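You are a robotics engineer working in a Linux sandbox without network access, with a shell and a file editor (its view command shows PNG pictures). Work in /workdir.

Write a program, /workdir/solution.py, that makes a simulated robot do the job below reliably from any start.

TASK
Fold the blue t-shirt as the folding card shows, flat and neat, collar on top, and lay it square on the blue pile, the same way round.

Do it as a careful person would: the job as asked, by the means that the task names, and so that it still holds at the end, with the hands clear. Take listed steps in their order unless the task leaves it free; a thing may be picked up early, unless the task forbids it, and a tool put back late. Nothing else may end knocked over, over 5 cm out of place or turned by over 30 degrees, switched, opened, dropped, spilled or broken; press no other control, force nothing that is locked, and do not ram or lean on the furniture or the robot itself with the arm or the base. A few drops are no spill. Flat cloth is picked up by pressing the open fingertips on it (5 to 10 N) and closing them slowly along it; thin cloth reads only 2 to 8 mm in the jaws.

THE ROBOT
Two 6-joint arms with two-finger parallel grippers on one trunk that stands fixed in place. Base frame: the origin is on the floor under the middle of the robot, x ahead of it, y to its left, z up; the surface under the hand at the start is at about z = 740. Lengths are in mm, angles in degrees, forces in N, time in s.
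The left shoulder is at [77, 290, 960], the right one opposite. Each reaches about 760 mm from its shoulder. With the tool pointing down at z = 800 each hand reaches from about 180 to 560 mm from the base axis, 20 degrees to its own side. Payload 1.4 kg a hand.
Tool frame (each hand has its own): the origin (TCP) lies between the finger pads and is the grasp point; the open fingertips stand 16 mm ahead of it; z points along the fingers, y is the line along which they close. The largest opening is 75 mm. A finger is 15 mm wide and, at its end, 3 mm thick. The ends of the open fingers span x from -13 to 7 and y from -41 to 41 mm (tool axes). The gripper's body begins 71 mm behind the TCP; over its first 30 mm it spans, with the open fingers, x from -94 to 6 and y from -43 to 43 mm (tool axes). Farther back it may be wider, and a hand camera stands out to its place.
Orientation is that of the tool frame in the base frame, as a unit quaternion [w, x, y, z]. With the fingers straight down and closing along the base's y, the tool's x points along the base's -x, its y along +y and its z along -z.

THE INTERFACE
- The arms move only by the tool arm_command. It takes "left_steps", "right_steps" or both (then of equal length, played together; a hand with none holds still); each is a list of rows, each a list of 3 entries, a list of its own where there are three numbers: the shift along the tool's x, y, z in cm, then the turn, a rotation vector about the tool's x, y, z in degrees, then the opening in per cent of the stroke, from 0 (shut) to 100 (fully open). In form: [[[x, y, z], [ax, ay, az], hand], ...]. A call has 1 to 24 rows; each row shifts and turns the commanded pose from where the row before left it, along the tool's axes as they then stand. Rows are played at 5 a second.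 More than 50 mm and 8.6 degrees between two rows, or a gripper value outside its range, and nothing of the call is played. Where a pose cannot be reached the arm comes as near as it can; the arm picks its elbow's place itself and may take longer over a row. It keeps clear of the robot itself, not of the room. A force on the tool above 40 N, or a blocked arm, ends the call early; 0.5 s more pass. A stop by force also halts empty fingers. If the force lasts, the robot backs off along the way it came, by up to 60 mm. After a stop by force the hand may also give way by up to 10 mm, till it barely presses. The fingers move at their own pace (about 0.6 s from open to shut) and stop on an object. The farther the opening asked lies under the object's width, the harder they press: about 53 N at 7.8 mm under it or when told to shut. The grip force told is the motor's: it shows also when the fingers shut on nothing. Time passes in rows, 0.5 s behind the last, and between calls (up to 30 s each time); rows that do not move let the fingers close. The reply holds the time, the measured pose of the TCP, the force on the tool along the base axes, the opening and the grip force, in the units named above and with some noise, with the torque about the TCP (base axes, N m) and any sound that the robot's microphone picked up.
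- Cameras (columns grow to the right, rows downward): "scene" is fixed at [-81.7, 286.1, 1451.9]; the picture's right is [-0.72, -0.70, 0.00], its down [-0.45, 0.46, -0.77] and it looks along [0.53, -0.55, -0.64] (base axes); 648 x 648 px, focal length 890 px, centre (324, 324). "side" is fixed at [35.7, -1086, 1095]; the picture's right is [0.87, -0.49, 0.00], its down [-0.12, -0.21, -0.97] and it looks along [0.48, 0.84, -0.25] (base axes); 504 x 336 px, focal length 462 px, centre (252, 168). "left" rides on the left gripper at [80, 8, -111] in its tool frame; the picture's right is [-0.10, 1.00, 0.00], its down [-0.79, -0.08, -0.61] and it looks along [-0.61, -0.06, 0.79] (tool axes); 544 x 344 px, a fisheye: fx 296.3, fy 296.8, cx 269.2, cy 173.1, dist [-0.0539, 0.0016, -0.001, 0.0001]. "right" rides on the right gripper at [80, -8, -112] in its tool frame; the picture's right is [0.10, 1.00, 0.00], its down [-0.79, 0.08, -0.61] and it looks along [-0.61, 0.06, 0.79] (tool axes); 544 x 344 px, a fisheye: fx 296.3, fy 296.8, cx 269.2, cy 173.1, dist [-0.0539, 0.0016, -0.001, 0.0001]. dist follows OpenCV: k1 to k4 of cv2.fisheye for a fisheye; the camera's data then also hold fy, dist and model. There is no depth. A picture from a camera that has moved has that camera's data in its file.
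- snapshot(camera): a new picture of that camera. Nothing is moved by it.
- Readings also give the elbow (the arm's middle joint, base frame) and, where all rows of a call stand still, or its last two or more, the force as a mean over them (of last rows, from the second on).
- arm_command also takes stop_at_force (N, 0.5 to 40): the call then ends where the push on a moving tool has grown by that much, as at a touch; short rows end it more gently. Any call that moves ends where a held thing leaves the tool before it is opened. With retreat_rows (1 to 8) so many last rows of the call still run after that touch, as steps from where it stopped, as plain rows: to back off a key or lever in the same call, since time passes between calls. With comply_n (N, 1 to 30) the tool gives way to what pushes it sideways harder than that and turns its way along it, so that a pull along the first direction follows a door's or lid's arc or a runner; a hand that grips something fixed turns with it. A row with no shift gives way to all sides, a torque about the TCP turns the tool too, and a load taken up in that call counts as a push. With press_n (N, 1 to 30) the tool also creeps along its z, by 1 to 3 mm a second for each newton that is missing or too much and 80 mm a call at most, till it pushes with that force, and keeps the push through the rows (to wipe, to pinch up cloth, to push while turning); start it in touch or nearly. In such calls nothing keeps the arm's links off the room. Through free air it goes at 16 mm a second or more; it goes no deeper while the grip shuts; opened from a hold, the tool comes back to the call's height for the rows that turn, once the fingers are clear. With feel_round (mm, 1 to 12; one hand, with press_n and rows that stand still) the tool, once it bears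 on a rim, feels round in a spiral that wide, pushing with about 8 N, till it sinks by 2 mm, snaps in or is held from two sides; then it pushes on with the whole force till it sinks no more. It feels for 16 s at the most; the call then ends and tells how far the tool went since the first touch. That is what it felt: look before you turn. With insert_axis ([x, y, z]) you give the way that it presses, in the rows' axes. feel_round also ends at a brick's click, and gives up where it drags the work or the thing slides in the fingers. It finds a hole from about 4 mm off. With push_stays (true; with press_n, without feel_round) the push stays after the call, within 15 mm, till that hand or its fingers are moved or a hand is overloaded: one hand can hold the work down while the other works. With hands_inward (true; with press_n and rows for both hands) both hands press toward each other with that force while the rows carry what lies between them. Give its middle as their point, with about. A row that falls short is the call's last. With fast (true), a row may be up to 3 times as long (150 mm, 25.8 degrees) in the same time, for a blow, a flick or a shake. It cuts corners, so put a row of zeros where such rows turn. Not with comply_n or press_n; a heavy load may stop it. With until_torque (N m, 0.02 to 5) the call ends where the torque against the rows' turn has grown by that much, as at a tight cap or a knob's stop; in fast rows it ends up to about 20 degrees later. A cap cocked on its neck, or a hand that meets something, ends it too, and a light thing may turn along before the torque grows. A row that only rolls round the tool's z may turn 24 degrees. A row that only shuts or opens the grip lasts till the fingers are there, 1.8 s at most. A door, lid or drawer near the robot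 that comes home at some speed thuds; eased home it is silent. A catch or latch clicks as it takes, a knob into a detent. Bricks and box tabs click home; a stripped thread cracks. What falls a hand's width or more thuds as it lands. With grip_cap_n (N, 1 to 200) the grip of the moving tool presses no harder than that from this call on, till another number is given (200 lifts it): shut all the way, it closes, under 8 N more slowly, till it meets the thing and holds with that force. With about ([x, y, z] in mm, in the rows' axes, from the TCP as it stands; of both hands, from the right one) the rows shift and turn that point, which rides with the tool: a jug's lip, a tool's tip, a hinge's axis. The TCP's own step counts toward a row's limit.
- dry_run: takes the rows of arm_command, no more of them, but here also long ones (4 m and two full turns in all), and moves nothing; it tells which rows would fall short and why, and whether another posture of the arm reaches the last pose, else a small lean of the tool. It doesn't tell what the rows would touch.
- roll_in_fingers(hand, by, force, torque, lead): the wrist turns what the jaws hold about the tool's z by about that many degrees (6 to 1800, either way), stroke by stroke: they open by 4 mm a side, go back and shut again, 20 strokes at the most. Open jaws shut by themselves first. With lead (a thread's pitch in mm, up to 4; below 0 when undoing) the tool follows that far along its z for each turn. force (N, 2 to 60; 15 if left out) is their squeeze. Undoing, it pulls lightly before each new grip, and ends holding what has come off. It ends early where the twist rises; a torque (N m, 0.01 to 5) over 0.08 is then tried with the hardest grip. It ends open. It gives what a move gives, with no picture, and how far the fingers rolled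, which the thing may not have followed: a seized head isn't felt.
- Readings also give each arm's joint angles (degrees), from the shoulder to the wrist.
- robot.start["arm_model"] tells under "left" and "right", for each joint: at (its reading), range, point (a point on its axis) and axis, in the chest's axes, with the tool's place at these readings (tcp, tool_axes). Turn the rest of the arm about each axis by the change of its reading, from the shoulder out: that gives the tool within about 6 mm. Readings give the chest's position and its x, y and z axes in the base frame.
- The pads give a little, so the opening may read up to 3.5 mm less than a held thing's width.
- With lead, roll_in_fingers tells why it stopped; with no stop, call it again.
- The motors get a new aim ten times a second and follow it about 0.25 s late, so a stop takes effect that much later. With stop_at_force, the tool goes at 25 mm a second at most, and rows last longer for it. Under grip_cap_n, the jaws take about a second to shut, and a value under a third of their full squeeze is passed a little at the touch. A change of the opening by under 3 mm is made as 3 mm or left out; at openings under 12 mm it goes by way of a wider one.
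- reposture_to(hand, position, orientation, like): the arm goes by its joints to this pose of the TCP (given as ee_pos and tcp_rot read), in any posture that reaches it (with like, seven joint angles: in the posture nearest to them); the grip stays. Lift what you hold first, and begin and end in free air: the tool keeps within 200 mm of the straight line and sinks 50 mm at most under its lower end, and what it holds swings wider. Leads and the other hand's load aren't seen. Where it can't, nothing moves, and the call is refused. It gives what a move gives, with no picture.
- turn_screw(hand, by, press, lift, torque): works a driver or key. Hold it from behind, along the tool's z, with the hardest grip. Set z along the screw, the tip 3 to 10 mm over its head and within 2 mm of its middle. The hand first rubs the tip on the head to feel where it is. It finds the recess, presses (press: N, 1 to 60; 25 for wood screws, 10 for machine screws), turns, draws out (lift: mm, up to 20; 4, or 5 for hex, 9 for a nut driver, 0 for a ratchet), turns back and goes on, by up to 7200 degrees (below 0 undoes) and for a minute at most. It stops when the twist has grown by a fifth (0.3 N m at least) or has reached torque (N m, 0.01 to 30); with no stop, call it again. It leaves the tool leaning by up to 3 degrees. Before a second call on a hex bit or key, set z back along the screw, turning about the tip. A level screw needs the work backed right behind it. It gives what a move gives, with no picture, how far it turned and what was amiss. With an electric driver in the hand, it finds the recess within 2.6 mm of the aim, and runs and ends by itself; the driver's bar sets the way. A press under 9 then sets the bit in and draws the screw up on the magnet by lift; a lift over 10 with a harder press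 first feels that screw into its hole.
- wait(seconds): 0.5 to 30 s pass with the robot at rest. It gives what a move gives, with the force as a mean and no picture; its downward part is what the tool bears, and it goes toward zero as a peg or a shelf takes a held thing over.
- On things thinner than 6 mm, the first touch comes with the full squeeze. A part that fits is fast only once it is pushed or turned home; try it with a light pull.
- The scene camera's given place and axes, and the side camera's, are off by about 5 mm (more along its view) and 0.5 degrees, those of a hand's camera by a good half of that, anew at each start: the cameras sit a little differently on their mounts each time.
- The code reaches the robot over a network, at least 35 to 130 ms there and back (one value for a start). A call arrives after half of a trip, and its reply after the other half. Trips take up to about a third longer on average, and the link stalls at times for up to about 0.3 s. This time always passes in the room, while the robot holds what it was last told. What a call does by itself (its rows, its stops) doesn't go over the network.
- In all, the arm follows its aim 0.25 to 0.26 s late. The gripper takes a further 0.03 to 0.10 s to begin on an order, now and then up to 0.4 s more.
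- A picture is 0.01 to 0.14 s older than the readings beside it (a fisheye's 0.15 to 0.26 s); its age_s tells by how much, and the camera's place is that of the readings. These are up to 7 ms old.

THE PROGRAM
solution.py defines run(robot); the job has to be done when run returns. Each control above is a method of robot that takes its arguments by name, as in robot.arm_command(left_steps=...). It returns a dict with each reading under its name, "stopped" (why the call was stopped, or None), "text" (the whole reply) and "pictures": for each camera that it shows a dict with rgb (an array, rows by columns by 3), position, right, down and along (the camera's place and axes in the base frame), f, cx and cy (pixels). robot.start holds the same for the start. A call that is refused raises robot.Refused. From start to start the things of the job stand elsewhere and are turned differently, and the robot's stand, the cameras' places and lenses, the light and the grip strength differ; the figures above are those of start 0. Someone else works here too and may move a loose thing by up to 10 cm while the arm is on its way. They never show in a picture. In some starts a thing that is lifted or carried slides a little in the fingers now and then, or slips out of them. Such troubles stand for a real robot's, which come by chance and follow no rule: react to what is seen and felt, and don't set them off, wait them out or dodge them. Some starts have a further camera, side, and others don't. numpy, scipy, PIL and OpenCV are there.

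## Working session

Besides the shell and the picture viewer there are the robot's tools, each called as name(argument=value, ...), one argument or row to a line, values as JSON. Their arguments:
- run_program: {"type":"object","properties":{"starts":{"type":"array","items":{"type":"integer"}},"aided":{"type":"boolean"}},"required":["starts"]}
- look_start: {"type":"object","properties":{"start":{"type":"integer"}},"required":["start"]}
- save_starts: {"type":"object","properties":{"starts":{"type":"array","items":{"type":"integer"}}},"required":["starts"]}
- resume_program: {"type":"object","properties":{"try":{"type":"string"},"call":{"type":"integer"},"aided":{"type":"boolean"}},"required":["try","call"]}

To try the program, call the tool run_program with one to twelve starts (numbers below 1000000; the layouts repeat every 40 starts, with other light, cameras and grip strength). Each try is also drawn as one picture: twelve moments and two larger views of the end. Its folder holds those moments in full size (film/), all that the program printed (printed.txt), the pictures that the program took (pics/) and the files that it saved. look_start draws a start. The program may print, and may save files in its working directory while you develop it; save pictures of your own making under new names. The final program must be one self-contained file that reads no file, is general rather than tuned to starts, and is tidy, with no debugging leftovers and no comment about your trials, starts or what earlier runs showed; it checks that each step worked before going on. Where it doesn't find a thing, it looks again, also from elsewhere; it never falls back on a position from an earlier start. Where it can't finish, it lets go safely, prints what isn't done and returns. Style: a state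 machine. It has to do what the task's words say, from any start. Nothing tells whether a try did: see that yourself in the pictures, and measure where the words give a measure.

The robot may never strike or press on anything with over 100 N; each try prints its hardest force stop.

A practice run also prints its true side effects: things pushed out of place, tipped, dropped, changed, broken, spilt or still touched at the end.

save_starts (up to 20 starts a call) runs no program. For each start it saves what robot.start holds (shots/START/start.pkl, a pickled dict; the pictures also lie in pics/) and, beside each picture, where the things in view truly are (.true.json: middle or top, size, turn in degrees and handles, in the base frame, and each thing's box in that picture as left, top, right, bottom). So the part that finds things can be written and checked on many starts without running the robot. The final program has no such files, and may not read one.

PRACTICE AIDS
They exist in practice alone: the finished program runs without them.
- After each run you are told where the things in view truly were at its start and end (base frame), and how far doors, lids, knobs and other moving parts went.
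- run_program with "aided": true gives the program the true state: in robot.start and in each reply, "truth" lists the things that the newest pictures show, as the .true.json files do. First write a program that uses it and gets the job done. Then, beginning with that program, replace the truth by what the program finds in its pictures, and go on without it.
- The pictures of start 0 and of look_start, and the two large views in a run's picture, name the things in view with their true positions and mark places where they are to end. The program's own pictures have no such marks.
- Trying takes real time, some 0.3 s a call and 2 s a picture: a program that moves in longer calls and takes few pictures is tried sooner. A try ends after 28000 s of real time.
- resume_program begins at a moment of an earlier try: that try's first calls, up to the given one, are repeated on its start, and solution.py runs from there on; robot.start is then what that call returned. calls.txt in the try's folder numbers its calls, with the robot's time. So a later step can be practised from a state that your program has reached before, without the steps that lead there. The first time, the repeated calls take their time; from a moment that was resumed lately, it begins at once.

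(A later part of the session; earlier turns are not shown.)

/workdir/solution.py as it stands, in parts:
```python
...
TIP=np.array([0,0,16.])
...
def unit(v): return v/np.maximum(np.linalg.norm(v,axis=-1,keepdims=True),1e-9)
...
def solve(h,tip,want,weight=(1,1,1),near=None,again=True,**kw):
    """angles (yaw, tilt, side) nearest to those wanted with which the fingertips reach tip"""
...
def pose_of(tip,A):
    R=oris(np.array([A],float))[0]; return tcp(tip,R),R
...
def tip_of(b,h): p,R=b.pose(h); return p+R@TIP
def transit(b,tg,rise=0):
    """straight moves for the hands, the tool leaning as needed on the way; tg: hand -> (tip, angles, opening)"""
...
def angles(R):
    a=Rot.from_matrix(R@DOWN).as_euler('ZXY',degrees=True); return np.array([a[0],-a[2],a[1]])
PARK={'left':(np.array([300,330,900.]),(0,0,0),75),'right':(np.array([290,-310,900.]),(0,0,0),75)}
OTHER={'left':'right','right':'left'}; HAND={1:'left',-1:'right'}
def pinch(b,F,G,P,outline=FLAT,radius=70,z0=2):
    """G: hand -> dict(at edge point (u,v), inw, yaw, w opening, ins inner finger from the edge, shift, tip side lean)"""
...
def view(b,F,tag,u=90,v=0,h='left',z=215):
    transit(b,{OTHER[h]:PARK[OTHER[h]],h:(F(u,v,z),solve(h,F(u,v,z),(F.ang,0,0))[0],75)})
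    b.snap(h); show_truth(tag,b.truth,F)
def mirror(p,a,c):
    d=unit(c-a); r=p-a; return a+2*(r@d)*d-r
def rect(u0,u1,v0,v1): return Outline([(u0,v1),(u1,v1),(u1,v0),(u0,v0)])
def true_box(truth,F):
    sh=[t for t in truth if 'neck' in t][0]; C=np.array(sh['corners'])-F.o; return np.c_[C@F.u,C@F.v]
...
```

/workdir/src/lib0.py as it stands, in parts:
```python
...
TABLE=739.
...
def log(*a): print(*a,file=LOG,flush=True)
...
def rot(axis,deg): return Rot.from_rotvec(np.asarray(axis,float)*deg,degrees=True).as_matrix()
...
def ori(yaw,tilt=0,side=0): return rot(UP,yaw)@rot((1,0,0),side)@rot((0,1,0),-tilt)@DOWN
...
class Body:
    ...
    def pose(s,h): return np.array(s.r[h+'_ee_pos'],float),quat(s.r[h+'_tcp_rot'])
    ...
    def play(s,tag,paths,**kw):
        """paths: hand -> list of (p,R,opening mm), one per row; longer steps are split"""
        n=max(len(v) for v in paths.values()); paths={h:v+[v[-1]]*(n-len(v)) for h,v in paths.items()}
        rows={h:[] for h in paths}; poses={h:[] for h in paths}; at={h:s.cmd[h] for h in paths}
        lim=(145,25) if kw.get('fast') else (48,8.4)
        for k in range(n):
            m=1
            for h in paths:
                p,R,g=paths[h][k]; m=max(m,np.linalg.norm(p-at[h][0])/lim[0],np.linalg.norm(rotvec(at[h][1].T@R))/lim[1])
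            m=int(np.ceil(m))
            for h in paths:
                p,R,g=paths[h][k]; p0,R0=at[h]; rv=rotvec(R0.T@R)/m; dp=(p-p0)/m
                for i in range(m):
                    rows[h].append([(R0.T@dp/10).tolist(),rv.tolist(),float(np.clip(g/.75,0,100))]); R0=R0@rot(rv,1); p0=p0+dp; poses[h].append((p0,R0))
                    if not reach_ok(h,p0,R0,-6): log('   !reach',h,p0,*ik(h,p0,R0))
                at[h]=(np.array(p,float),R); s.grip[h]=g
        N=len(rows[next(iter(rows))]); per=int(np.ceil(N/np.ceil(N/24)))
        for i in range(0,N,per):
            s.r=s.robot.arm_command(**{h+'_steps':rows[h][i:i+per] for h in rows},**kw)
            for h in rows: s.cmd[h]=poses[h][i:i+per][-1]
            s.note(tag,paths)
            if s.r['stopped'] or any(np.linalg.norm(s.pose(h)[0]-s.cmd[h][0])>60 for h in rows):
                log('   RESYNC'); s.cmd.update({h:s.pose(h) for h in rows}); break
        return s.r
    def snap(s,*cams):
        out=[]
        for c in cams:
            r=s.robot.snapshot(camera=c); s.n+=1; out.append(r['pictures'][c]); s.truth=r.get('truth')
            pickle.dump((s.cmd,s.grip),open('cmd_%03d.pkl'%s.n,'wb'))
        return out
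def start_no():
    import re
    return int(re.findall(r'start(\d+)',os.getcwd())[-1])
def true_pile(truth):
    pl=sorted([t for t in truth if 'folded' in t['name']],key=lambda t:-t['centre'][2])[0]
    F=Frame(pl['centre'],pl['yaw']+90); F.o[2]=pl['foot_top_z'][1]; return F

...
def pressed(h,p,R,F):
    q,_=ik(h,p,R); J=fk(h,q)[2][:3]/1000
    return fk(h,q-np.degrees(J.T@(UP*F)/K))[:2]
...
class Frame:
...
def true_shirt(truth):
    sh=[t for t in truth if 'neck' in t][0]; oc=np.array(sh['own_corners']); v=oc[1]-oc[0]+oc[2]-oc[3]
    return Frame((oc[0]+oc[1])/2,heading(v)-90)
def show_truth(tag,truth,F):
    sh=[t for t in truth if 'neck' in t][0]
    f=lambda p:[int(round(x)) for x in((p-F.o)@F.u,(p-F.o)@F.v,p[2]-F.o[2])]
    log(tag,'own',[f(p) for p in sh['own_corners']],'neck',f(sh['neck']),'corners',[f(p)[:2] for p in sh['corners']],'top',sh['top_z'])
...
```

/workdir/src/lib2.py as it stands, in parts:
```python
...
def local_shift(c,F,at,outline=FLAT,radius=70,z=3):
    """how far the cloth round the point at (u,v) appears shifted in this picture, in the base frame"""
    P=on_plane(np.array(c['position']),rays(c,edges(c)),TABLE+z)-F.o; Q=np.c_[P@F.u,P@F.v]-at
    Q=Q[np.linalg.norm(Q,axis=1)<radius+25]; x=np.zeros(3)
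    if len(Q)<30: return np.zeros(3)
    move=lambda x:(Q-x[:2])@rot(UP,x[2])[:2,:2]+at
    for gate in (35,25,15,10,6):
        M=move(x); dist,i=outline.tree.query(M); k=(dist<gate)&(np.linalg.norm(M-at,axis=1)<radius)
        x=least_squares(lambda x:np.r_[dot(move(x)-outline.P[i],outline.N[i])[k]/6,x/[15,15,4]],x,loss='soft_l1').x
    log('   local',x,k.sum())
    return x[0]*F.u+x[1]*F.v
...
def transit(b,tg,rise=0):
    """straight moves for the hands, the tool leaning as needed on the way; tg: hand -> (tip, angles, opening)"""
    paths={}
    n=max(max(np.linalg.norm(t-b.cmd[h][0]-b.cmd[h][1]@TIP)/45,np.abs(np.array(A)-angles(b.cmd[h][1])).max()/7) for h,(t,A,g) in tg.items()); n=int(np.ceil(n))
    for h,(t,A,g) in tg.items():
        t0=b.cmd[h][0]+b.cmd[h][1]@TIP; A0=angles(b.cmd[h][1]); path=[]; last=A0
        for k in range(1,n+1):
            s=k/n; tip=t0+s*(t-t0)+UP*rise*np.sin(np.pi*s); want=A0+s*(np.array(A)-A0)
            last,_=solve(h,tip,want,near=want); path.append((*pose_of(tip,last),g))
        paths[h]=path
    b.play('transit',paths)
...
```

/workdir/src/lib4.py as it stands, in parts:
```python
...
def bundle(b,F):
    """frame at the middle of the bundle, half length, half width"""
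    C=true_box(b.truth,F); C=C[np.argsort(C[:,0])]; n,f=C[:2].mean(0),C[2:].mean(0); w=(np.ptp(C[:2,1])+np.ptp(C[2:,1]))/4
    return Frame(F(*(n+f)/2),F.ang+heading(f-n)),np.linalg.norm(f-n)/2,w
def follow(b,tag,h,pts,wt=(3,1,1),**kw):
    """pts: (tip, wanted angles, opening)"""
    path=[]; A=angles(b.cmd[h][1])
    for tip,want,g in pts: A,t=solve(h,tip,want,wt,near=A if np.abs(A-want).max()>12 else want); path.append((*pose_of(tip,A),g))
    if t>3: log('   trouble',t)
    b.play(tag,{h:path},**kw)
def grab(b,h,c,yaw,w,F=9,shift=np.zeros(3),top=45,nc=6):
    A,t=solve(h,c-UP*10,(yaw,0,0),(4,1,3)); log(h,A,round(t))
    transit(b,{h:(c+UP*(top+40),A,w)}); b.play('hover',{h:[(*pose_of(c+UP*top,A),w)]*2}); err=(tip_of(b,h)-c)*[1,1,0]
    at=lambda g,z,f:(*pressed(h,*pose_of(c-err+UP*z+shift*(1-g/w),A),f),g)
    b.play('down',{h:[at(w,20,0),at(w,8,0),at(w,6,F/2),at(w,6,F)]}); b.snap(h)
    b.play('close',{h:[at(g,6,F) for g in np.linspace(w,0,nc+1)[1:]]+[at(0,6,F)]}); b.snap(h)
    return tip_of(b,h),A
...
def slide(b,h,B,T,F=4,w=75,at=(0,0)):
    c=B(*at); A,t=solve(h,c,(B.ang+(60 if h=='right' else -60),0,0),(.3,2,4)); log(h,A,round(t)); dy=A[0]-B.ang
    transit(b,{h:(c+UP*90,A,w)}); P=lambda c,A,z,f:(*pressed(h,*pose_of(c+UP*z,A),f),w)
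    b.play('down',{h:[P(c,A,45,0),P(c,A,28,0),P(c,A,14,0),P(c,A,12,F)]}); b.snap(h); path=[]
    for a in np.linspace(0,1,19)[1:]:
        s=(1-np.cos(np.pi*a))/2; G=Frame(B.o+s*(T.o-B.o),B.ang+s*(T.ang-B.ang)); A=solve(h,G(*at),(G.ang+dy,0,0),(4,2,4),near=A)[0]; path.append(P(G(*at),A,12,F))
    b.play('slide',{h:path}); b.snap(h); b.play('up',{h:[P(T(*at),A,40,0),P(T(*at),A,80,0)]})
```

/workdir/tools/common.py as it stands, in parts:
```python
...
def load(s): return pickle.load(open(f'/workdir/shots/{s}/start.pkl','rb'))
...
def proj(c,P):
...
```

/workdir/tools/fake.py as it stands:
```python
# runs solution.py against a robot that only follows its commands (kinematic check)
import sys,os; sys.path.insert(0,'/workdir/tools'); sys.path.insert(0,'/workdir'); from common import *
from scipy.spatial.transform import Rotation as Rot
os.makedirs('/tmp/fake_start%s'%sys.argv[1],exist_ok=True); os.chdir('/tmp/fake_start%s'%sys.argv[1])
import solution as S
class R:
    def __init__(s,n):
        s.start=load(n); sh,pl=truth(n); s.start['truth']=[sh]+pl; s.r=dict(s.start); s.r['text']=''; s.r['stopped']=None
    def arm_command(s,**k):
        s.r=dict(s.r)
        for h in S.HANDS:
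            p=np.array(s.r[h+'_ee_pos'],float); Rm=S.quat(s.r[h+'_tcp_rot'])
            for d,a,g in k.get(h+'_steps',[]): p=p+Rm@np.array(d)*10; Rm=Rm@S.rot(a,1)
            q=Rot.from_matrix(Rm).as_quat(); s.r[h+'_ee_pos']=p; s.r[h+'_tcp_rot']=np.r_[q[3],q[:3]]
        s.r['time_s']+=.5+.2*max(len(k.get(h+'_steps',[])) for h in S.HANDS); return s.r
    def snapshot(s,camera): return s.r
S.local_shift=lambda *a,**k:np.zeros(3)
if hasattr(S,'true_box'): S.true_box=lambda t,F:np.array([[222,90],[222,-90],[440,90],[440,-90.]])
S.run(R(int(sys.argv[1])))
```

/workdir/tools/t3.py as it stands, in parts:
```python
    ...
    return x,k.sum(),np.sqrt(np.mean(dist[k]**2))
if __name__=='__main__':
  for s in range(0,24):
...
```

View /workdir/v/a.png

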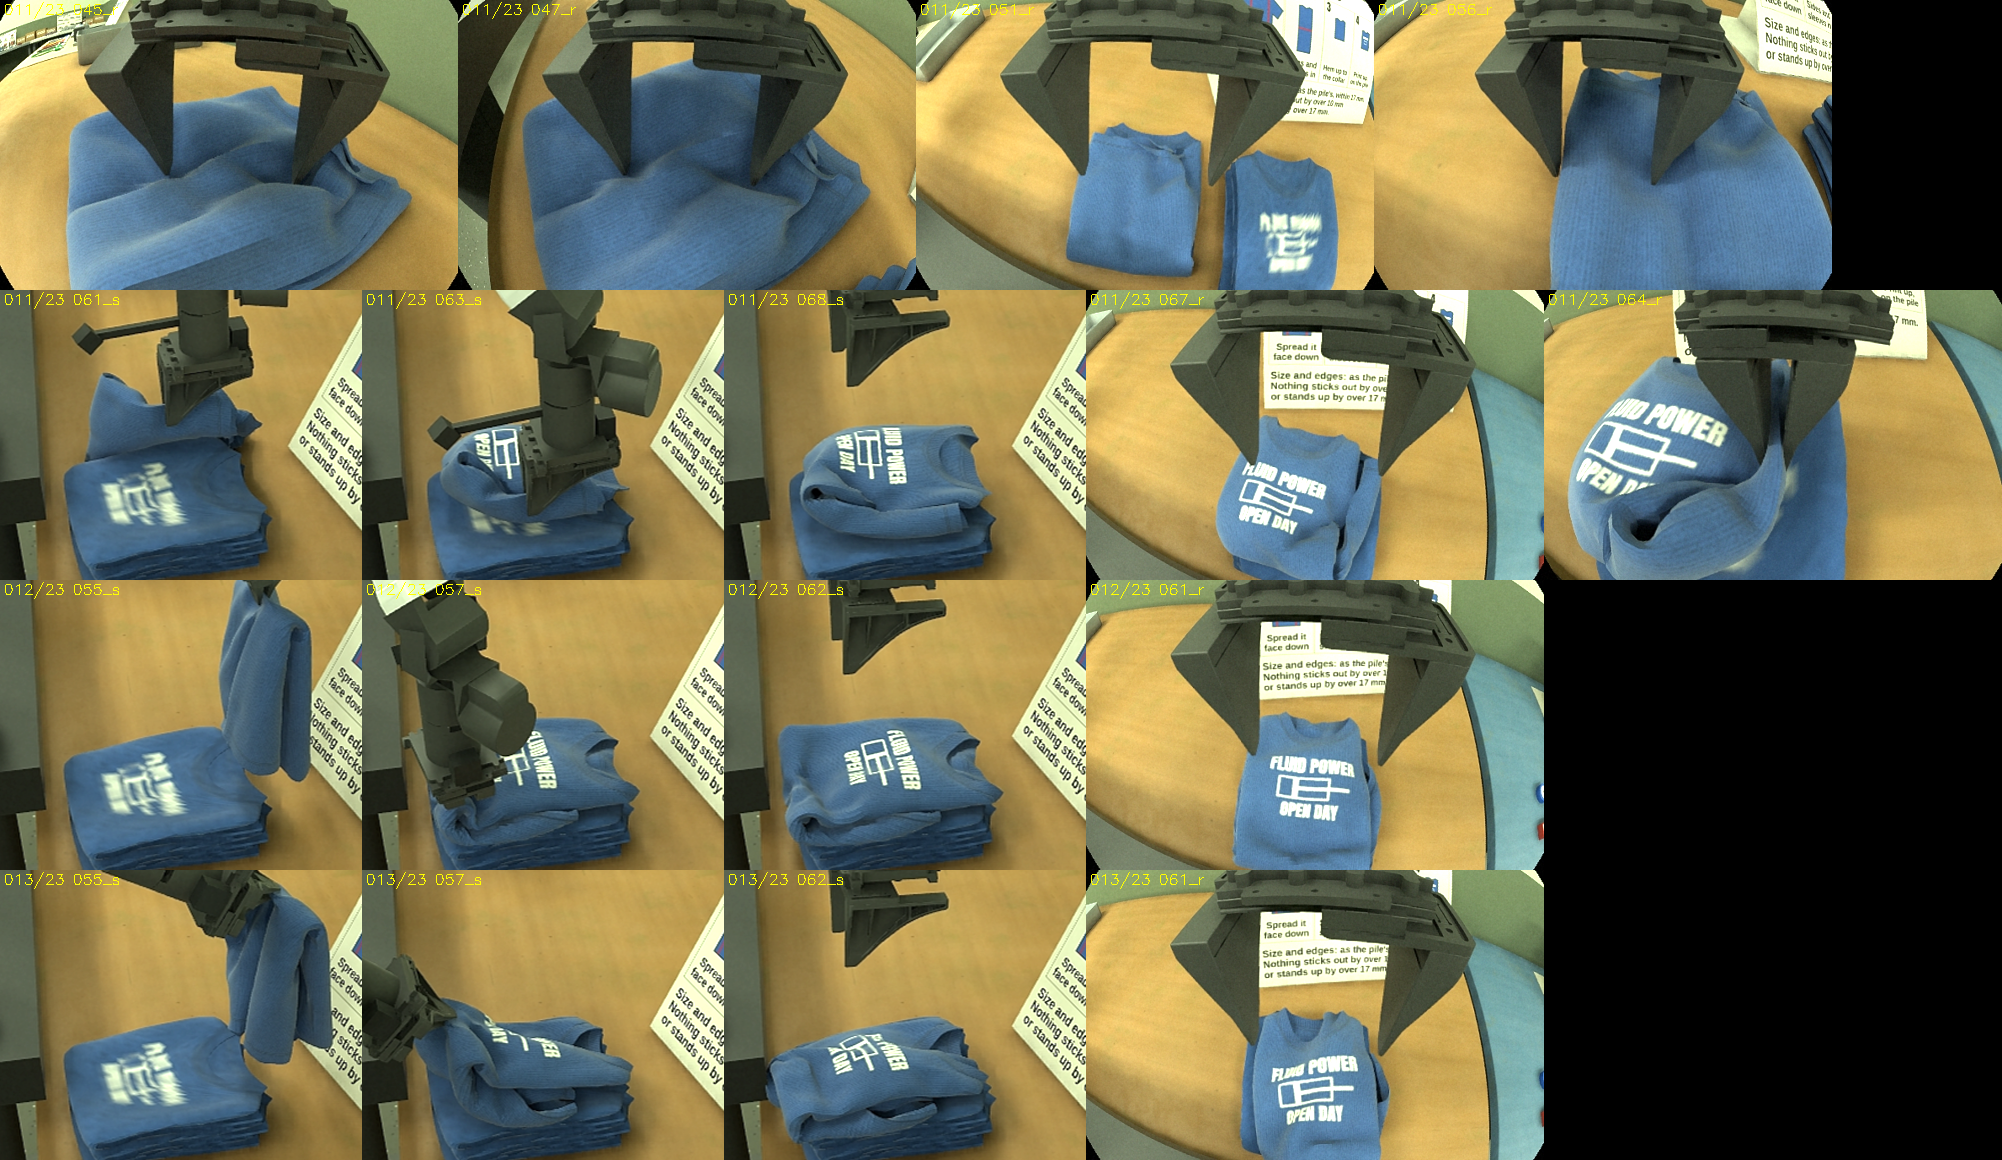

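```bash
cd /workdir; python3 - <<'E'
s=open('src/lib0.py').read()
s=s.replace("""    def snap(s,*cams):
        out=[]
        for c in cams:
            r=s.robot.snapshot(camera=c); s.n+=1; out.append(r['pictures'][c]); s.truth=r.get('truth')
""","""    def snap(s,*cams,tag=None):
        out=[]
        for c in cams:
            r=s.robot.snapshot(camera=c); s.n+=1; out.append(r['pictures'][c]); s.truth=r.get('truth')
            if 'runs' in os.getcwd(): pickle.dump(r['pictures'][c],open('p_%s_%s_%03d.pkl'%(tag or s.log[-1][0] if s.log else 'first',c,s.n),'wb'))
""").replace("""            if s.r['stopped'] or any(""","""            if 'held thing left' in (s.r['stopped'] or '') and tag=='close':
                s.cmd.update({h:s.pose(h) for h in rows}); return s.play('reclose',{h:[paths[h][-1]]*3 for h in paths})
            if s.r['stopped'] or any(""")
open('src/lib0.py','w').write(s)
E
cat > src/e9.py <<'E'
REL=((4,0,10),(10,0,22),(16,0,32),(24,6,32),(30,25,32),(30,70,32))
def stereo(b,h,G,tag,z=170):
    for v in(-45,0,45):
        A=solve(h,G(-30,0,z),(G.ang,-20,0))[0]; transit(b,{OTHER[h]:PARK[OTHER[h]],h:(G(-30,v,z),A,75)}); b.snap(h,tag=tag)
    pickle.dump((G.o,G.ang),open('f_%s.pkl'%tag,'wb'))
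def arc(b,h,p0,A0,T,A1,k,skew,n,rel,wt=(1,1,1)):
    d=np.linalg.norm((T-p0)[:2])/2; pts=[]; A0=np.array(A0,float); A1=np.array(A1,float)
    for a in np.linspace(0,1,n+1)[1:]:
        s=(1-np.cos(np.pi*a))/2; pts.append((p0+(T-p0)*s+UP*k*d*np.sin(np.pi*a)*(1-skew*max(0,2*s-1)**.7),A0+a*(A1-A0),0))
    follow(b,'fold',h,pts,wt); b.snap(h); go=unit((T-p0)*[1,1,0]); A=angles(b.cmd[h][1]); log('   end',A,tip_of(b,h)-T)
    follow(b,'release',h,[(T+go*a+UP*z,A,g) for a,z,g in rel],wt)
def sleeve(b,F,sg,P):
    h=HAND[sg]; transit(b,{OTHER[h]:PARK[OTHER[h]]})
    g=dict(at=(P['su'],sg*(209+(P['su']-251)*.52)),inw=-sg*F.v,yaw=F.ang+sg*P['syaw'],w=P['sw'],ins=P['sins'],shift=1)
    H=pinch(b,F,{h:g},dict(P,pics=0))[h]
    T=mirror(H['anchor']-H['off'],F(0,sg*P['v0']),F(400,sg*P['v1']))
    arc(b,h,H['tip'],H['A'],T+UP*P['hend'],(F.ang-sg*P['syaw'],0,sg*P['lean']),P['sk'],P['skew'],P['sn'],P['rel'])
def repair(b,F,sg,P):
    sh=[t for t in b.truth if 'neck' in t][0]; c=np.array(sh['own_corners'][(sg+1)//2],float); c[2]=TABLE
    if sg*(c-F.o)@F.v<105: return
    h=HAND[sg]; transit(b,{OTHER[h]:PARK[OTHER[h]]}); log('REPAIR',sg)
    tip,A=grab(b,h,c-sg*F.v*20,F.ang,36,8,top=25)
    arc(b,h,tip,A,F(15,sg*45,12),(F.ang,0,0),.8,0,8,REL); return True
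def hem_up(b,F,P):
    h='right' if F(400,0)[1]<20 else 'left'; sg=1 if h=='left' else -1; transit(b,{OTHER[h]:PARK[OTHER[h]]})
    C=true_box(b.truth,F); C=C[np.argsort(C[:,0])]; v0=C[:2,1].mean(); v1=C[2:,1].mean()
    H=pinch(b,F,{h:dict(at=(0,v0),inw=F.u,yaw=F.ang-sg*90,w=P['uw'],ins=P['uins'],shift=.5)},dict(P,pics=0),rect(0,400,v0-92,v0+92),50,8)[h]
    arc(b,h,H['tip'],H['A'],F(P['uend']-P['uins'],v1,25),(F.ang-sg*90,0,sg*15),P['uk'],P['uskew'],16,((3,0,10),(9,2,20),(16,5,28),(24,12,28),(22,35,28),(0,70,28)),(2,3,1))
def pat(b,h,G,spots,F,yaw,z):
    for u,v in spots:
        c=G(u,v); A=solve(h,c,(G.ang+yaw,0,0),(4,1,4))[0]; Pz=lambda zz,f:(*pressed(h,*pose_of(c+UP*zz,A),f),60)
        transit(b,{h:(c+UP*65,A,60)}); b.play('pat',{h:[Pz(40,0),Pz(z+6,0),Pz(z,F/2),Pz(z,F),Pz(z,F),Pz(z,F),Pz(z+10,0),Pz(65,0)]})
def hang(b,F,Pl,P):
    B,L,W=bundle(b,F); h='right'; transit(b,{'left':PARK['left']}); w=P['fw']
    tip0,A=grab(b,h,B(-L+P['fins']-w/2,0),B.ang+90,w); H=2*L-P['fcut']
    follow(b,'lift',h,[(tip0+B.u*P['fgo']*(1-np.cos(a*np.pi/2))+UP*290*a,A,0) for a in np.linspace(0,1,10)[1:]]); t0=tip0+B.u*P['fgo']+UP*290
    far=P['far']; top=Pl(far,0,H+25); R=lambda y,t:angles(rot(Pl.v,-t)@ori(y)); tilt=P['tilt']; arc=P['arc']
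    follow(b,'swing',h,[(t0+(top-t0)*(1-np.cos(np.pi*a))/2,R(A[0]+(Pl.ang-90-A[0])*a,tilt),0) for a in np.linspace(0,1,24)[1:]]); b.snap('scene','left',tag='hang'); pts=[]
    for a in np.linspace(0,1,P['ln']+1):
        s,c=np.sin(a*np.pi/2),np.cos(a*np.pi/2); pts.append((Pl(far+(P['near']-far)*(arc*s+(1-arc)*a),0,16+(H-16)*(arc*c+(1-arc)*(1-a))),R(Pl.ang-90,tilt+a*(P['etilt']-tilt)),0))
    follow(b,'lay',h,pts); b.snap('scene',h); tip,A=pts[-1][:2]
    follow(b,'release',h,[(tip-Pl.u*a+UP*z,A,g) for a,z,g in((0,0,12),(2,0,24),(8,3,34),(12,20,34),(0,70,34))])
def run(robot):
    b=Body(robot); st=start_no(); F=true_shirt(robot.start['truth']); Pl=true_pile(robot.start['truth'])
    P=dict(F=8,nc=5,su=330,syaw=10,sw=34,sins=22,v0=97,v1=100,sk=.85,skew=0,sn=12,hend=13,lean=0,rel=REL,uw=36,uins=41,uend=435,uk=.85,uskew=0,
           fw=44,fins=32,fcut=5,fgo=80,far=112,near=-92,arc=.5,tilt=0,etilt=30,ln=12,iron=0,push=0)
    P.update({3:dict(iron=1),17:dict(skew=.6,uskew=.5,push=1),25:dict(lean=-25,fw=34,fins=24),24:dict(syaw=27,fw=56,fins=44,iron=1),28:dict(sn=7,arc=1,far=125),7:dict(su=340,sins=30,sw=40,arc=0,push=1),
              20:dict(skew=.6,lean=-25,tilt=-20,etilt=20),23:dict(sk=1.05,skew=.6,ln=6),34:dict(sk=.6,uk=.6,ln=22),29:dict(syaw=-15,fgo=0,etilt=0),11:dict(hend=4,skew=.4,uk=1,fgo=160),38:dict(su=315,sins=18,sw=28,iron=1)}[st])
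    for sg in (-1,1): sleeve(b,F,sg,P)
    stereo(b,'left',Frame(F(300,0),F.ang),'sides'); show_truth('sides',b.truth,F)
    if any([repair(b,F,sg,P) for sg in(-1,1)]): view(b,F,'repaired',40)
    hem_up(b,F,P); view(b,F,'up',200,0,'left',190)
    B,L,W=bundle(b,F); T=Frame((420,-50),0); transit(b,{'left':PARK['left']}); slide(b,'right',B,T)
    stereo(b,'right',T,'staged'); show_truth('staged',b.truth,T)
    if P['iron']:
        B,L,W=bundle(b,T); pat(b,'right',B,[(-L+12,-42),(-L+12,42)],15,0,8); stereo(b,'right',T,'ironed'); show_truth('ironed',b.truth,T)
    hang(b,T,Pl,P); stereo(b,'right',Pl,'pile'); show_truth('pile',b.truth,Pl); b.snap('scene',tag='pile')
    if P['push']:
        B=Frame(Pl.o,Pl.ang); B.o[2]=Pl.o[2]; T=Frame(Pl(12,-12),Pl.ang); T.o[2]=Pl.o[2]; slide(b,'right',B,T)
        stereo(b,'right',Pl,'pushed'); show_truth('pushed',b.truth,Pl)
E
sed -i 's/G=Frame(B.o+s\*(T.o-B.o),B.ang+s\*(T.ang-B.ang)); A=/G=Frame(B.o+s*(T.o-B.o),B.ang+s*(T.ang-B.ang)); G.o[2]=B.o[2]; A=/' src/lib4.py
cat src/lib[01234].py src/e9.py > solution.py; sed -i 's/S.true_box=lambda t,F:np.array(.*/S.true_box=lambda t,F:np.array([[222,90],[222,-90],[440,90],[440,-90.]])-(0 if abs(F.o[0]-420)>1 else np.array([331,0]))/' tools/fake.py; for s in 7 38; do python3 tools/fake.py $s | grep -v "miss\|''" | grep  'end\|^left\|^right\|reach\|top\|trouble\|Err\|#.*release'| cut -c1-110 |tail -12 ; done
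```

```text
#9 release t11.5 real0 | r [560 92 835] e[0 0 0] r[-0 -0 -0] F[-0 -0 -1] g75.0 
left [6.6 8.  0. ] -1
   end [-13.   21.8  -5. ] [ 0. -0.  0.]
#18 release t24.8 real1 | l [554 -12 836] e[ 0 -0 0] r[-0 -0 -0] F[1 0 0] g75.0 
sides own [[0, -166, 3], [0, 166, 3], [346, 253, 4], [346, -252, 4]] neck [435, 0, 3] corners [[346, -252], [3
right [ -3.4 -29.5   0. ] 0
   end [ -8.4 -20.4  -5.5] [ 0. -0.  0.]
#34 release t39.0 real1 | r [236 47 836] e[ 0 -0 0] r[-0 -0 -0] F[-0 -0 -1] g75.0 
left [ -3.4 -23.5   0. ] -2
   end [ -5.9 -18.9  -2.5] [ 0. -0. -0.]
#44 release t50.7 real1 | l [236 76 836] e[ 0 -0 -0] r[-0 -0 -0] F[1 0 0] g75.0 
repaired own [[0, -166, 3], [0, 166, 3], [346, 253, 4], [346, -252, 4]] neck [435, 0, 3] corners [[346, -252],
#9 release t11.5 real0 | r [495 147 835] e[ 0 0 -0] r[0 0 0] F[-0 -0 -0] g75.0 
left [13.8  0.   0. ] -50
   end [-5.2  5.5 -1. ] [0. 0. 0.]
#18 release t24.4 real0 | l [506 43 838] e[0 0 0] r[ 0 0 -0] F[0 1 1] g75.0 
sides own [[0, -167, 3], [0, 167, 3], [347, 253, 4], [347, -252, 4]] neck [434, 1, 3] corners [[0, -167], [347
right [  4.3 -35.    0.5] -2
   end [  8.  -30.1   8.2] [-0.  0.  0.]
#34 release t38.8 real1 | r [209 62 835] e[0 0 0] r[0 0 0] F[-0 -0 -0] g75.0 
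left [  3.8 -39.    1.5] 7
   end [ 11.3 -32.5   4.3] [0. 0. 0.]
#44 release t50.9 real1 | l [204 93 834] e[0 0 0] r[-0 -0 0] F[0 1 1] g75.0 
repaired own [[0, -167, 3], [0, 167, 3], [347, 253, 4], [347, -252, 4]] neck [434, 1, 3] corners [[0, -167], [Traceback (most recent call last):
  File "/workdir/tools/fake.py", line 19, in <module>
    S.run(R(int(sys.argv[1])))
    ~~~~~^^^^^^^^^^^^^^^^^^^^^
  File "/workdir/solution.py", line 371, in run
    hem_up(b,F,P); view(b,F,'up',200,0,'left',190)
    ~~~~~~^^^^^^^
  File "/workdir/solution.py", line 344, in hem_up
    h='right' if F(400,0)[1]<20 else 'left'; sg=1 if h=='left' else -1; transit(b,{OTHER[h]:PARK[OTHER[h]]})
                                                                        ~~~~~~~^^^^^^^^^^^^^^^^^^^^^^^^^^^^^
  File "/workdir/solution.py", line 233, in transit
    b.play('transit',paths)
    ~~~~~~^^^^^^^^^^^^^^^^^
  File "/workdir/solution.py", line 58, in play
    n=max(len(v) for v in paths.values()); paths={h:v+[v[-1]]*(n-len(v)) for h,v in paths.items()}
                                                       ~^^^^
IndexError: list index out of range
Traceback (most recent call last):
  File "/workdir/tools/fake.py", line 19, in <module>
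    S.run(R(int(sys.argv[1])))
    ~~~~~^^^^^^^^^^^^^^^^^^^^^
  File "/workdir/solution.py", line 371, in run
    hem_up(b,F,P); view(b,F,'up',200,0,'left',190)
    ~~~~~~^^^^^^^
  File "/workdir/solution.py", line 344, in hem_up
    h='right' if F(400,0)[1]<20 else 'left'; sg=1 if h=='left' else -1; transit(b,{OTHER[h]:PARK[OTHER[h]]})
                                                                        ~~~~~~~^^^^^^^^^^^^^^^^^^^^^^^^^^^^^
  File "/workdir/solution.py", line 233, in transit
    b.play('transit',paths)
    ~~~~~~^^^^^^^^^^^^^^^^^
  File "/workdir/solution.py", line 58, in play
    n=max(len(v) for v in paths.values()); paths={h:v+[v[-1]]*(n-len(v)) for h,v in paths.items()}
                                                       ~^^^^
IndexError: list index out of range
```

```bash
cd /workdir; python3 - <<'E'
s=open('src/lib2.py').read()
s=s.replace("""    paths={}
    n=max(max(""","""    paths={}; tg={h:v for h,v in tg.items() if np.linalg.norm(v[0]-b.cmd[h][0]-b.cmd[h][1]@TIP)>2 or np.abs(np.array(v[1])-angles(b.cmd[h][1])).max()>5}
    if not tg: return
    n=max(max(""")
open('src/lib2.py','w').write(s)
E
cat src/lib[01234].py src/e9.py > solution.py; for s in 7 38 20; do python3 tools/fake.py $s | grep -v "miss\|''" | grep  'end\|^left\|^right\|reach\|top\|trouble\|Err\|#.*release'| cut -c1-100 |tail -7 ; done
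cat > tools/hm.py <<'E'
# hm.py out run:tag ... : stereo height maps
import sys; sys.path.insert(0,'/workdir/tools'); from common import *
from scipy import ndimage as ni
def height(run,tag,res=2.,U=150,V=130):
    d='/workdir/runs/%s/'%run; cs=[pickle.load(open(f,'rb')) for f in sorted(glob.glob(d+'p_%s_[lr]*.pkl'%tag))][-3:]
    o,ang=pickle.load(open(d+'f_%s.pkl'%tag,'rb')); a=np.radians(ang); u=np.array([np.cos(a),np.sin(a),0]); v=np.array([-np.sin(a),np.cos(a),0])
    UU,VV=np.meshgrid(np.arange(U,-U,-res/2),np.arange(V,-V,-res/2),indexing='ij'); G=o+UU[...,None]*u+VV[...,None]*v
    for c in cs:
        for k in('position','right','down','along'): c[k]=np.array(c[k],float)
        g=np.log(c['rgb'].astype(np.float32).sum(2)+20); c['g']=cv2.GaussianBlur(g,(0,0),.9)-cv2.GaussianBlur(g,(0,0),5)
    zs=np.arange(-14,72,2.); cost=[]
    for z in zs:
        W=[]
        for c in cs:
            uv=proj(c,G[::4,::4]+[0,0,z]).astype(np.float32); uv=cv2.resize(uv,(G.shape[1],G.shape[0])); W.append(cv2.remap(c['g'],uv[...,0],uv[...,1],cv2.INTER_LINEAR))
        bl=lambda x:cv2.GaussianBlur(x,(0,0),4.5); n=[np.sqrt(bl(w*w)+2e-5) for w in W]
        cost.append((sum(bl(W[i]*W[j])/n[i]/n[j] for i,j in((0,1),(1,2),(0,2)))/3)[::2,::2])
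    C=-np.array(cost).transpose(1,2,0); S=np.zeros_like(C)
    for ax in(0,1):
        for sg in(1,-1):
            A=np.moveaxis(C,ax,0)[::sg]; L=A.copy()
            for i in range(1,len(A)):
                p=L[i-1]; m=p.min(1,keepdims=True); L[i]=A[i]+np.minimum(np.minimum(p,m+1.5),ni.minimum_filter1d(p,3,1)+.12)-m
            S+=np.moveaxis(L[::sg],0,ax)
    Z=ni.median_filter(zs[S.argmin(2)],5); c=cs[1]; uv=proj(c,G[::2,::2]+ni.gaussian_filter(Z,2)[...,None]*[0,0,1]).astype(np.float32)
    return Z,cv2.remap(np.ascontiguousarray(c['rgb'][:,:,::-1]),uv[...,0],uv[...,1],cv2.INTER_LINEAR)
if __name__=='__main__':
    rows=[]
    for a in sys.argv[2:]:
        ims=[]
        for part in a.split('+'):
            run,tag=part.split(':')
            try: Z,im=height(run,tag)
            except Exception as e: Z=np.zeros((150,130)); im=np.zeros((150,130,3),np.uint8)
            col=cv2.applyColorMap(np.clip(Z*255/60,0,255).astype(np.uint8),cv2.COLORMAP_TURBO); im=np.clip(im*1.3,0,255).astype(np.uint8)
            t=cv2.resize(np.hstack([im,col]),None,fx=1.3,fy=1.3,interpolation=cv2.INTER_CUBIC); core=Z[35:-35,30:-30]
            cv2.putText(t,'%s %s m%d p98 %d'%(run.split('start')[1],tag,np.median(core),np.percentile(core,98)),(3,12),0,.45,(255,255,255),1); ims.append(t)
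        rows.append(np.hstack(ims))
    w=max(r.shape[1] for r in rows); cv2.imwrite(sys.argv[1],np.vstack([np.pad(r,((0,0),(0,w-r.shape[1]),(0,0))) for r in rows]))
E
```

```text
right [52.6 27.5 -0.5] -1
staged own [[-214, -54, 3], [-194, 278, 3], [156, 344, 4], [127, -160, 4]] neck [230, 87, 3] corners
right [90.  0.  0.] -39
#83 release t103.5 real2 | r [ 223 -376 902] e[ 0 -0 0] r[-0 -0 0] F[-0 -0 -1] g75.0 
pile own [[-103, 273, -60], [-66, 603, -60], [287, 651, -59], [232, 149, -59]] neck [348, 390, -60] 
right [63.  0.  0.] -92
pushed own [[-103, 273, -60], [-66, 603, -60], [287, 651, -59], [232, 149, -59]] neck [348, 390, -60
up own [[0, -167, 3], [0, 167, 3], [347, 253, 4], [347, -252, 4]] neck [434, 1, 3] corners [[0, -167
right [67.3 28.5 -5.5] 0
staged own [[-224, -40, 3], [-246, 293, 3], [94, 402, 4], [128, -102, 4]] neck [198, 156, 3] corners
ironed own [[-224, -40, 3], [-246, 293, 3], [94, 402, 4], [128, -102, 4]] neck [198, 156, 3] corners
right [90.  0.  0.] -39
#93 release t112.4 real2 | r [ 203 -378 902] e[ 0 0 -0] r[0 0 0] F[-0 -0 -0] g75.0 
pile own [[-72, 287, -60], [-53, 620, -60], [298, 687, -59], [270, 182, -59]] neck [371, 430, -60] c
#54 release t64.0 real1 | l [576 32 848] e[ 0 -0 0] r[ 0 -0 -0] F[-0 0 0] g74.9 
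up own [[0, -166, 3], [0, 166, 3], [347, 253, 4], [347, -251, 4]] neck [435, 1, 3] corners [[0, -166
right [63.5 19.5 -3. ] 0
staged own [[-211, -125, 3], [-246, 206, 3], [90, 329, 4], [143, -173, 4]] neck [204, 87, 3] corners
right [90.  0.  0.] -39
#84 release t106.0 real2 | r [ 284 -468 903] e[ 0 -0 -0] r[0 0 0] F[ 1 -1 0] g74.9 
pile own [[-231, 271, -60], [-334, 587, -60], [-31, 777, -59], [125, 297, -59]] neck [130, 564, -60]
```

run_program(
  starts=[3,17,25,24,28,7,20,23,34,29,11,38],
  aided=true,
)

```text
start 3: the program ran to its end; ended at 112 s after 79 calls; force stops 0; side effects: none; picture: runs/014_start3/film.png
truly, at the start (base frame, mm): blue t-shirt middle [425.0, 40.0, 742.0], its own corners (two of the hem, then the upper outer ends) [[196.0, -131.0, 742.0], [191.0, 202.0, 742.0], [534.0, 293.0, 742.0], [544.0, -210.0, 743.0]], the middle of its top edge [628.0, 43.0, 742.0], 100% lying open; folded blue t-shirt middle [378.0, -363.0, 792.0], turned -109.0 degrees; folded blue t-shirt middle [386.0, -370.0, 771.0], turned -107.0 degrees; folded blue t-shirt middle [382.0, -361.0, 750.0], turned -110.0 degrees
truly, at the end (base frame, mm): blue t-shirt middle [392.0, -362.0, 825.0], its own corners (two of the hem, then the upper outer ends) [[425.0, -327.0, 804.0], [436.0, -396.0, 808.0], [435.0, -341.0, 830.0], [442.0, -423.0, 821.0]], the middle of its top edge [481.0, -362.0, 807.0], 23% lying open; folded blue t-shirt middle [378.0, -363.0, 792.0], turned -109.0 degrees; folded blue t-shirt middle [386.0, -370.0, 771.0], turned -107.0 degrees; folded blue t-shirt middle [382.0, -361.0, 750.0], turned -110.0 degrees; folding card middle [698.0, -448.0, 873.0], turned -82.0 degrees

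start 17: the program ran to its end; ended at 116 s after 81 calls; force stops 0; side effects: none; picture: runs/014_start17/film.png
truly, at the start (base frame, mm): blue t-shirt middle [438.0, 39.0, 742.0], its own corners (two of the hem, then the upper outer ends) [[205.0, -126.0, 742.0], [208.0, 207.0, 742.0], [555.0, 290.0, 743.0], [550.0, -215.0, 743.0]], the middle of its top edge [641.0, 37.0, 742.0], 100% lying open; folded blue t-shirt middle [318.0, -428.0, 792.0], turned -90.0 degrees; folded blue t-shirt middle [331.0, -429.0, 771.0], turned -89.0 degrees; folded blue t-shirt middle [322.0, -426.0, 750.0], turned -92.0 degrees
truly, at the end (base frame, mm): blue t-shirt middle [363.0, -422.0, 810.0], its own corners (two of the hem, then the upper outer ends) [[228.0, -415.0, 814.0], [329.0, -474.0, 804.0], [442.0, -461.0, 741.0], [418.0, -348.0, 795.0]], the middle of its top edge [469.0, -375.0, 742.0], 31% lying open; folded blue t-shirt middle [318.0, -428.0, 792.0], turned -90.0 degrees; folded blue t-shirt middle [331.0, -429.0, 771.0], turned -89.0 degrees; folded blue t-shirt middle [322.0, -426.0, 750.0], turned -92.0 degrees; folding card middle [636.0, -526.0, 873.0], turned -73.0 degrees

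start 25: the program ran to its end; ended at 106 s after 69 calls; force stops 0; side effects: none; picture: runs/014_start25/film.png
truly, at the start (base frame, mm): blue t-shirt middle [444.0, 54.0, 742.0], its own corners (two of the hem, then the upper outer ends) [[211.0, -110.0, 742.0], [215.0, 223.0, 742.0], [559.0, 304.0, 741.0], [556.0, -200.0, 743.0]], the middle of its top edge [647.0, 52.0, 742.0], 100% lying open; folded blue t-shirt middle [330.0, -392.0, 792.0], turned -86.0 degrees; folded blue t-shirt middle [343.0, -389.0, 771.0], turned -85.0 degrees; folded blue t-shirt middle [337.0, -386.0, 750.0], turned -87.0 degrees
truly, at the end (base frame, mm): blue t-shirt middle [350.0, -387.0, 820.0], its own corners (two of the hem, then the upper outer ends) [[406.0, -286.0, 801.0], [456.0, -442.0, 790.0], [376.0, -338.0, 827.0], [404.0, -428.0, 813.0]], the middle of its top edge [444.0, -397.0, 809.0], 27% lying open; folded blue t-shirt middle [330.0, -392.0, 792.0], turned -86.0 degrees; folded blue t-shirt middle [343.0, -389.0, 771.0], turned -85.0 degrees; folded blue t-shirt middle [337.0, -386.0, 750.0], turned -87.0 degrees

start 24: the program ran to its end; ended at 115 s after 79 calls; force stops 0; side effects: none; picture: runs/014_start24/film.png
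truly, at the start (base frame, mm): blue t-shirt middle [433.0, 17.0, 742.0], its own corners (two of the hem, then the upper outer ends) [[215.0, -166.0, 742.0], [190.0, 166.0, 742.0], [528.0, 278.0, 743.0], [567.0, -226.0, 743.0]], the middle of its top edge [635.0, 33.0, 742.0], 100% lying open; folded blue t-shirt middle [335.0, -365.0, 792.0], turned -71.0 degrees; folded blue t-shirt middle [346.0, -364.0, 771.0], turned -70.0 degrees; folded blue t-shirt middle [338.0, -359.0, 750.0], turned -72.0 degrees
truly, at the end (base frame, mm): blue t-shirt middle [370.0, -356.0, 812.0], its own corners (two of the hem, then the upper outer ends) [[282.0, -441.0, 804.0], [292.0, -381.0, 814.0], [471.0, -381.0, 741.0], [402.0, -255.0, 794.0]], the middle of its top edge [454.0, -303.0, 742.0], 32% lying open; folded blue t-shirt middle [335.0, -365.0, 792.0], turned -71.0 degrees; folded blue t-shirt middle [346.0, -364.0, 771.0], turned -70.0 degrees; folded blue t-shirt middle [338.0, -359.0, 750.0], turned -72.0 degrees

start 28: the program ran to its end; ended at 99 s after 69 calls; force stops 0; side effects: none; picture: runs/014_start28/film.png
truly, at the start (base frame, mm): blue t-shirt middle [426.0, 15.0, 742.0], its own corners (two of the hem, then the upper outer ends) [[203.0, -163.0, 742.0], [187.0, 170.0, 742.0], [528.0, 273.0, 743.0], [553.0, -231.0, 743.0]], the middle of its top edge [629.0, 25.0, 742.0], 100% lying open; folded blue t-shirt middle [316.0, -370.0, 792.0], turned -100.0 degrees; folded blue t-shirt middle [325.0, -380.0, 771.0], turned -98.0 degrees; folded blue t-shirt middle [320.0, -374.0, 750.0], turned -101.0 degrees
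truly, at the end (base frame, mm): blue t-shirt middle [285.0, -370.0, 818.0], its own corners (two of the hem, then the upper outer ends) [[387.0, -279.0, 804.0], [351.0, -476.0, 771.0], [307.0, -330.0, 827.0], [281.0, -417.0, 812.0]], the middle of its top edge [385.0, -370.0, 804.0], 27% lying open; folded blue t-shirt middle [316.0, -370.0, 792.0], turned -99.0 degrees; folded blue t-shirt middle [325.0, -380.0, 771.0], turned -98.0 degrees; folded blue t-shirt middle [320.0, -374.0, 750.0], turned -101.0 degrees; folding card middle [611.0, -513.0, 873.0], turned -92.0 degrees

start 7: the program ran to its end; ended at 115 s after 82 calls; force stops 0; side effects: none; picture: runs/014_start7/film.png
truly, at the start (base frame, mm): blue t-shirt middle [447.0, 48.0, 742.0], its own corners (two of the hem, then the upper outer ends) [[206.0, -104.0, 742.0], [226.0, 228.0, 742.0], [576.0, 294.0, 743.0], [547.0, -210.0, 743.0]], the middle of its top edge [650.0, 37.0, 742.0], 100% lying open; folded blue t-shirt middle [323.0, -371.0, 792.0], turned -87.0 degrees; folded blue t-shirt middle [336.0, -370.0, 771.0], turned -86.0 degrees; folded blue t-shirt middle [330.0, -367.0, 750.0], turned -89.0 degrees
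truly, at the end (base frame, mm): blue t-shirt middle [322.0, -362.0, 818.0], its own corners (two of the hem, then the upper outer ends) [[376.0, -277.0, 813.0], [383.0, -434.0, 804.0], [370.0, -308.0, 812.0], [386.0, -397.0, 811.0]], the middle of its top edge [408.0, -359.0, 804.0], 27% lying open; folded blue t-shirt middle [323.0, -371.0, 792.0], turned -87.0 degrees; folded blue t-shirt middle [336.0, -370.0, 771.0], turned -86.0 degrees; folded blue t-shirt middle [330.0, -367.0, 750.0], turned -89.0 degrees

start 20: the program ran to its end; ended at 119 s after 81 calls; force stops 0; side effects: none; picture: runs/014_start20/film.png
truly, at the start (base frame, mm): blue t-shirt middle [422.0, 16.0, 742.0], its own corners (two of the hem, then the upper outer ends) [[209.0, -175.0, 742.0], [174.0, 156.0, 742.0], [510.0, 279.0, 743.0], [563.0, -223.0, 743.0]], the middle of its top edge [624.0, 37.0, 742.0], 100% lying open; folded blue t-shirt middle [379.0, -488.0, 792.0], turned -102.0 degrees; folded blue t-shirt middle [388.0, -499.0, 771.0], turned -101.0 degrees; folded blue t-shirt middle [383.0, -491.0, 750.0], turned -104.0 degrees
truly, at the end (base frame, mm): blue t-shirt middle [362.0, -499.0, 820.0], its own corners (two of the hem, then the upper outer ends) [[466.0, -437.0, 804.0], [427.0, -601.0, 786.0], [377.0, -445.0, 827.0], [369.0, -535.0, 819.0]], the middle of its top edge [456.0, -518.0, 804.0], 27% lying open; folded blue t-shirt middle [379.0, -488.0, 792.0], turned -102.0 degrees; folded blue t-shirt middle [388.0, -499.0, 771.0], turned -101.0 degrees; folded blue t-shirt middle [383.0, -491.0, 750.0], turned -104.0 degrees; folding card middle [686.0, -494.0, 873.0], turned -86.0 degrees; grey tote middle [596.0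, 600.0, 777.0], turned 0.0 degrees

start 23: the program ran to its end; ended at 102 s after 69 calls; force stops 0; side effects: none; picture: runs/014_start23/film.png
truly, at the start (base frame, mm): blue t-shirt middle [435.0, 44.0, 742.0], its own corners (two of the hem, then the upper outer ends) [[188.0, -99.0, 742.0], [221.0, 233.0, 742.0], [574.0, 284.0, 743.0], [524.0, -218.0, 743.0]], the middle of its top edge [637.0, 24.0, 742.0], 100% lying open; folded blue t-shirt middle [300.0, -420.0, 792.0], turned -84.0 degrees; folded blue t-shirt middle [313.0, -416.0, 771.0], turned -83.0 degrees; folded blue t-shirt middle [306.0, -413.0, 750.0], turned -85.0 degrees
truly, at the end (base frame, mm): blue t-shirt middle [312.0, -426.0, 820.0], its own corners (two of the hem, then the upper outer ends) [[350.0, -384.0, 813.0], [411.0, -461.0, 804.0], [348.0, -386.0, 830.0], [373.0, -464.0, 811.0]], the middle of its top edge [420.0, -450.0, 825.0], 27% lying open; folded blue t-shirt middle [300.0, -420.0, 792.0], turned -84.0 degrees; folded blue t-shirt middle [313.0, -416.0, 771.0], turned -83.0 degrees; folded blue t-shirt middle [306.0, -413.0, 750.0], turned -85.0 degrees; folding card middle [630.0, -473.0, 873.0], turned -73.0 degrees

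start 34: the program ran to its end; ended at 108 s after 70 calls; force stops 0; side effects: none; picture: runs/014_start34/film.png
truly, at the start (base frame, mm): blue t-shirt middle [436.0, 66.0, 742.0], its own corners (two of the hem, then the upper outer ends) [[203.0, -99.0, 742.0], [206.0, 234.0, 742.0], [553.0, 317.0, 743.0], [549.0, -188.0, 743.0]], the middle of its top edge [639.0, 64.0, 742.0], 100% lying open; folded blue t-shirt middle [301.0, -439.0, 792.0], turned -93.0 degrees; folded blue t-shirt middle [311.0, -443.0, 771.0], turned -92.0 degrees; folded blue t-shirt middle [305.0, -439.0, 750.0], turned -94.0 degrees
truly, at the end (base frame, mm): blue t-shirt middle [296.0, -436.0, 821.0], its own corners (two of the hem, then the upper outer ends) [[343.0, -376.0, 804.0], [381.0, -473.0, 804.0], [307.0, -402.0, 820.0], [310.0, -468.0, 814.0]], the middle of its top edge [402.0, -427.0, 845.0], 26% lying open; folded blue t-shirt middle [301.0, -439.0, 792.0], turned -93.0 degrees; folded blue t-shirt middle [311.0, -443.0, 771.0], turned -92.0 degrees; folded blue t-shirt middle [305.0, -439.0, 750.0], turned -94.0 degrees; folding card middle [652.0, -481.0, 873.0], turned -79.0 degrees

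start 29: the program ran to its end; ended at 104 s after 69 calls; force stops 0; side effects: none; picture: runs/014_start29/film.png
truly, at the start (base frame, mm): blue t-shirt middle [461.0, 54.0, 742.0], its own corners (two of the hem, then the upper outer ends) [[244.0, -130.0, 742.0], [217.0, 202.0, 742.0], [555.0, 315.0, 743.0], [596.0, -188.0, 743.0]], the middle of its top edge [663.0, 70.0, 742.0], 100% lying open; folded blue t-shirt middle [315.0, -375.0, 792.0], turned -92.0 degrees; folded blue t-shirt middle [325.0, -378.0, 771.0], turned -91.0 degrees; folded blue t-shirt middle [319.0, -374.0, 750.0], turned -94.0 degrees
truly, at the end (base frame, mm): blue t-shirt middle [317.0, -376.0, 825.0], its own corners (two of the hem, then the upper outer ends) [[358.0, -313.0, 819.0], [379.0, -425.0, 804.0], [369.0, -349.0, 828.0], [351.0, -392.0, 823.0]], the middle of its top edge [405.0, -367.0, 823.0], 23% lying open; folded blue t-shirt middle [315.0, -375.0, 792.0], turned -92.0 degrees; folded blue t-shirt middle [325.0, -378.0, 771.0], turned -91.0 degrees; folded blue t-shirt middle [319.0, -374.0, 750.0], turned -94.0 degrees; folding card middle [660.0, -468.0, 873.0], turned -79.0 degrees

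start 11: the program ran to its end; ended at 126 s after 81 calls; force stops 0; side effects: none; picture: runs/014_start11/film.png
truly, at the start (base frame, mm): blue t-shirt middle [433.0, 81.0, 742.0], its own corners (two of the hem, then the upper outer ends) [[188.0, -65.0, 742.0], [217.0, 267.0, 742.0], [569.0, 323.0, 743.0], [525.0, -180.0, 742.0]], the middle of its top edge [635.0, 64.0, 742.0], 100% lying open; folded blue t-shirt middle [308.0, -431.0, 792.0], turned -90.0 degrees; folded blue t-shirt middle [321.0, -432.0, 771.0], turned -89.0 degrees; folded blue t-shirt middle [313.0, -429.0, 750.0], turned -91.0 degrees
truly, at the end (base frame, mm): blue t-shirt middle [304.0, -424.0, 819.0], its own corners (two of the hem, then the upper outer ends) [[354.0, -359.0, 804.0], [424.0, -494.0, 795.0], [307.0, -386.0, 815.0], [320.0, -437.0, 819.0]], the middle of its top edge [401.0, -421.0, 811.0], 27% lying open; folded blue t-shirt middle [308.0, -431.0, 792.0], turned -90.0 degrees; folded blue t-shirt middle [321.0, -432.0, 771.0], turned -89.0 degrees; folded blue t-shirt middle [313.0, -429.0, 750.0], turned -91.0 degrees; folding card middle [603.0, -519.0, 873.0], turned -91.0 degrees

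start 38: the program ran to its end; ended at 123 s after 91 calls; force stops 0; side effects: none; picture: runs/014_start38/film.png
truly, at the start (base frame, mm): blue t-shirt middle [416.0, 92.0, 742.0], its own corners (two of the hem, then the upper outer ends) [[196.0, -90.0, 742.0], [174.0, 243.0, 742.0], [514.0, 352.0, 743.0], [548.0, -152.0, 743.0]], the middle of its top edge [618.0, 106.0, 742.0], 100% lying open; folded blue t-shirt middle [302.0, -366.0, 792.0], turned -83.0 degrees; folded blue t-shirt middle [314.0, -361.0, 771.0], turned -82.0 degrees; folded blue t-shirt middle [307.0, -358.0, 750.0], turned -85.0 degrees
truly, at the end (base frame, mm): blue t-shirt middle [363.0, -365.0, 803.0], its own corners (two of the hem, then the upper outer ends) [[265.0, -370.0, 804.0], [242.0, -386.0, 804.0], [353.0, -416.0, 803.0], [405.0, -250.0, 741.0]], the middle of its top edge [485.0, -386.0, 746.0], 37% lying open; folded blue t-shirt middle [302.0, -366.0, 792.0], turned -83.0 degrees; folded blue t-shirt middle [314.0, -361.0, 771.0], turned -82.0 degrees; folded blue t-shirt middle [307.0, -358.0, 750.0], turned -85.0 degrees; folding card middle [675.0, -441.0, 873.0], turned -92.0 degrees
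```

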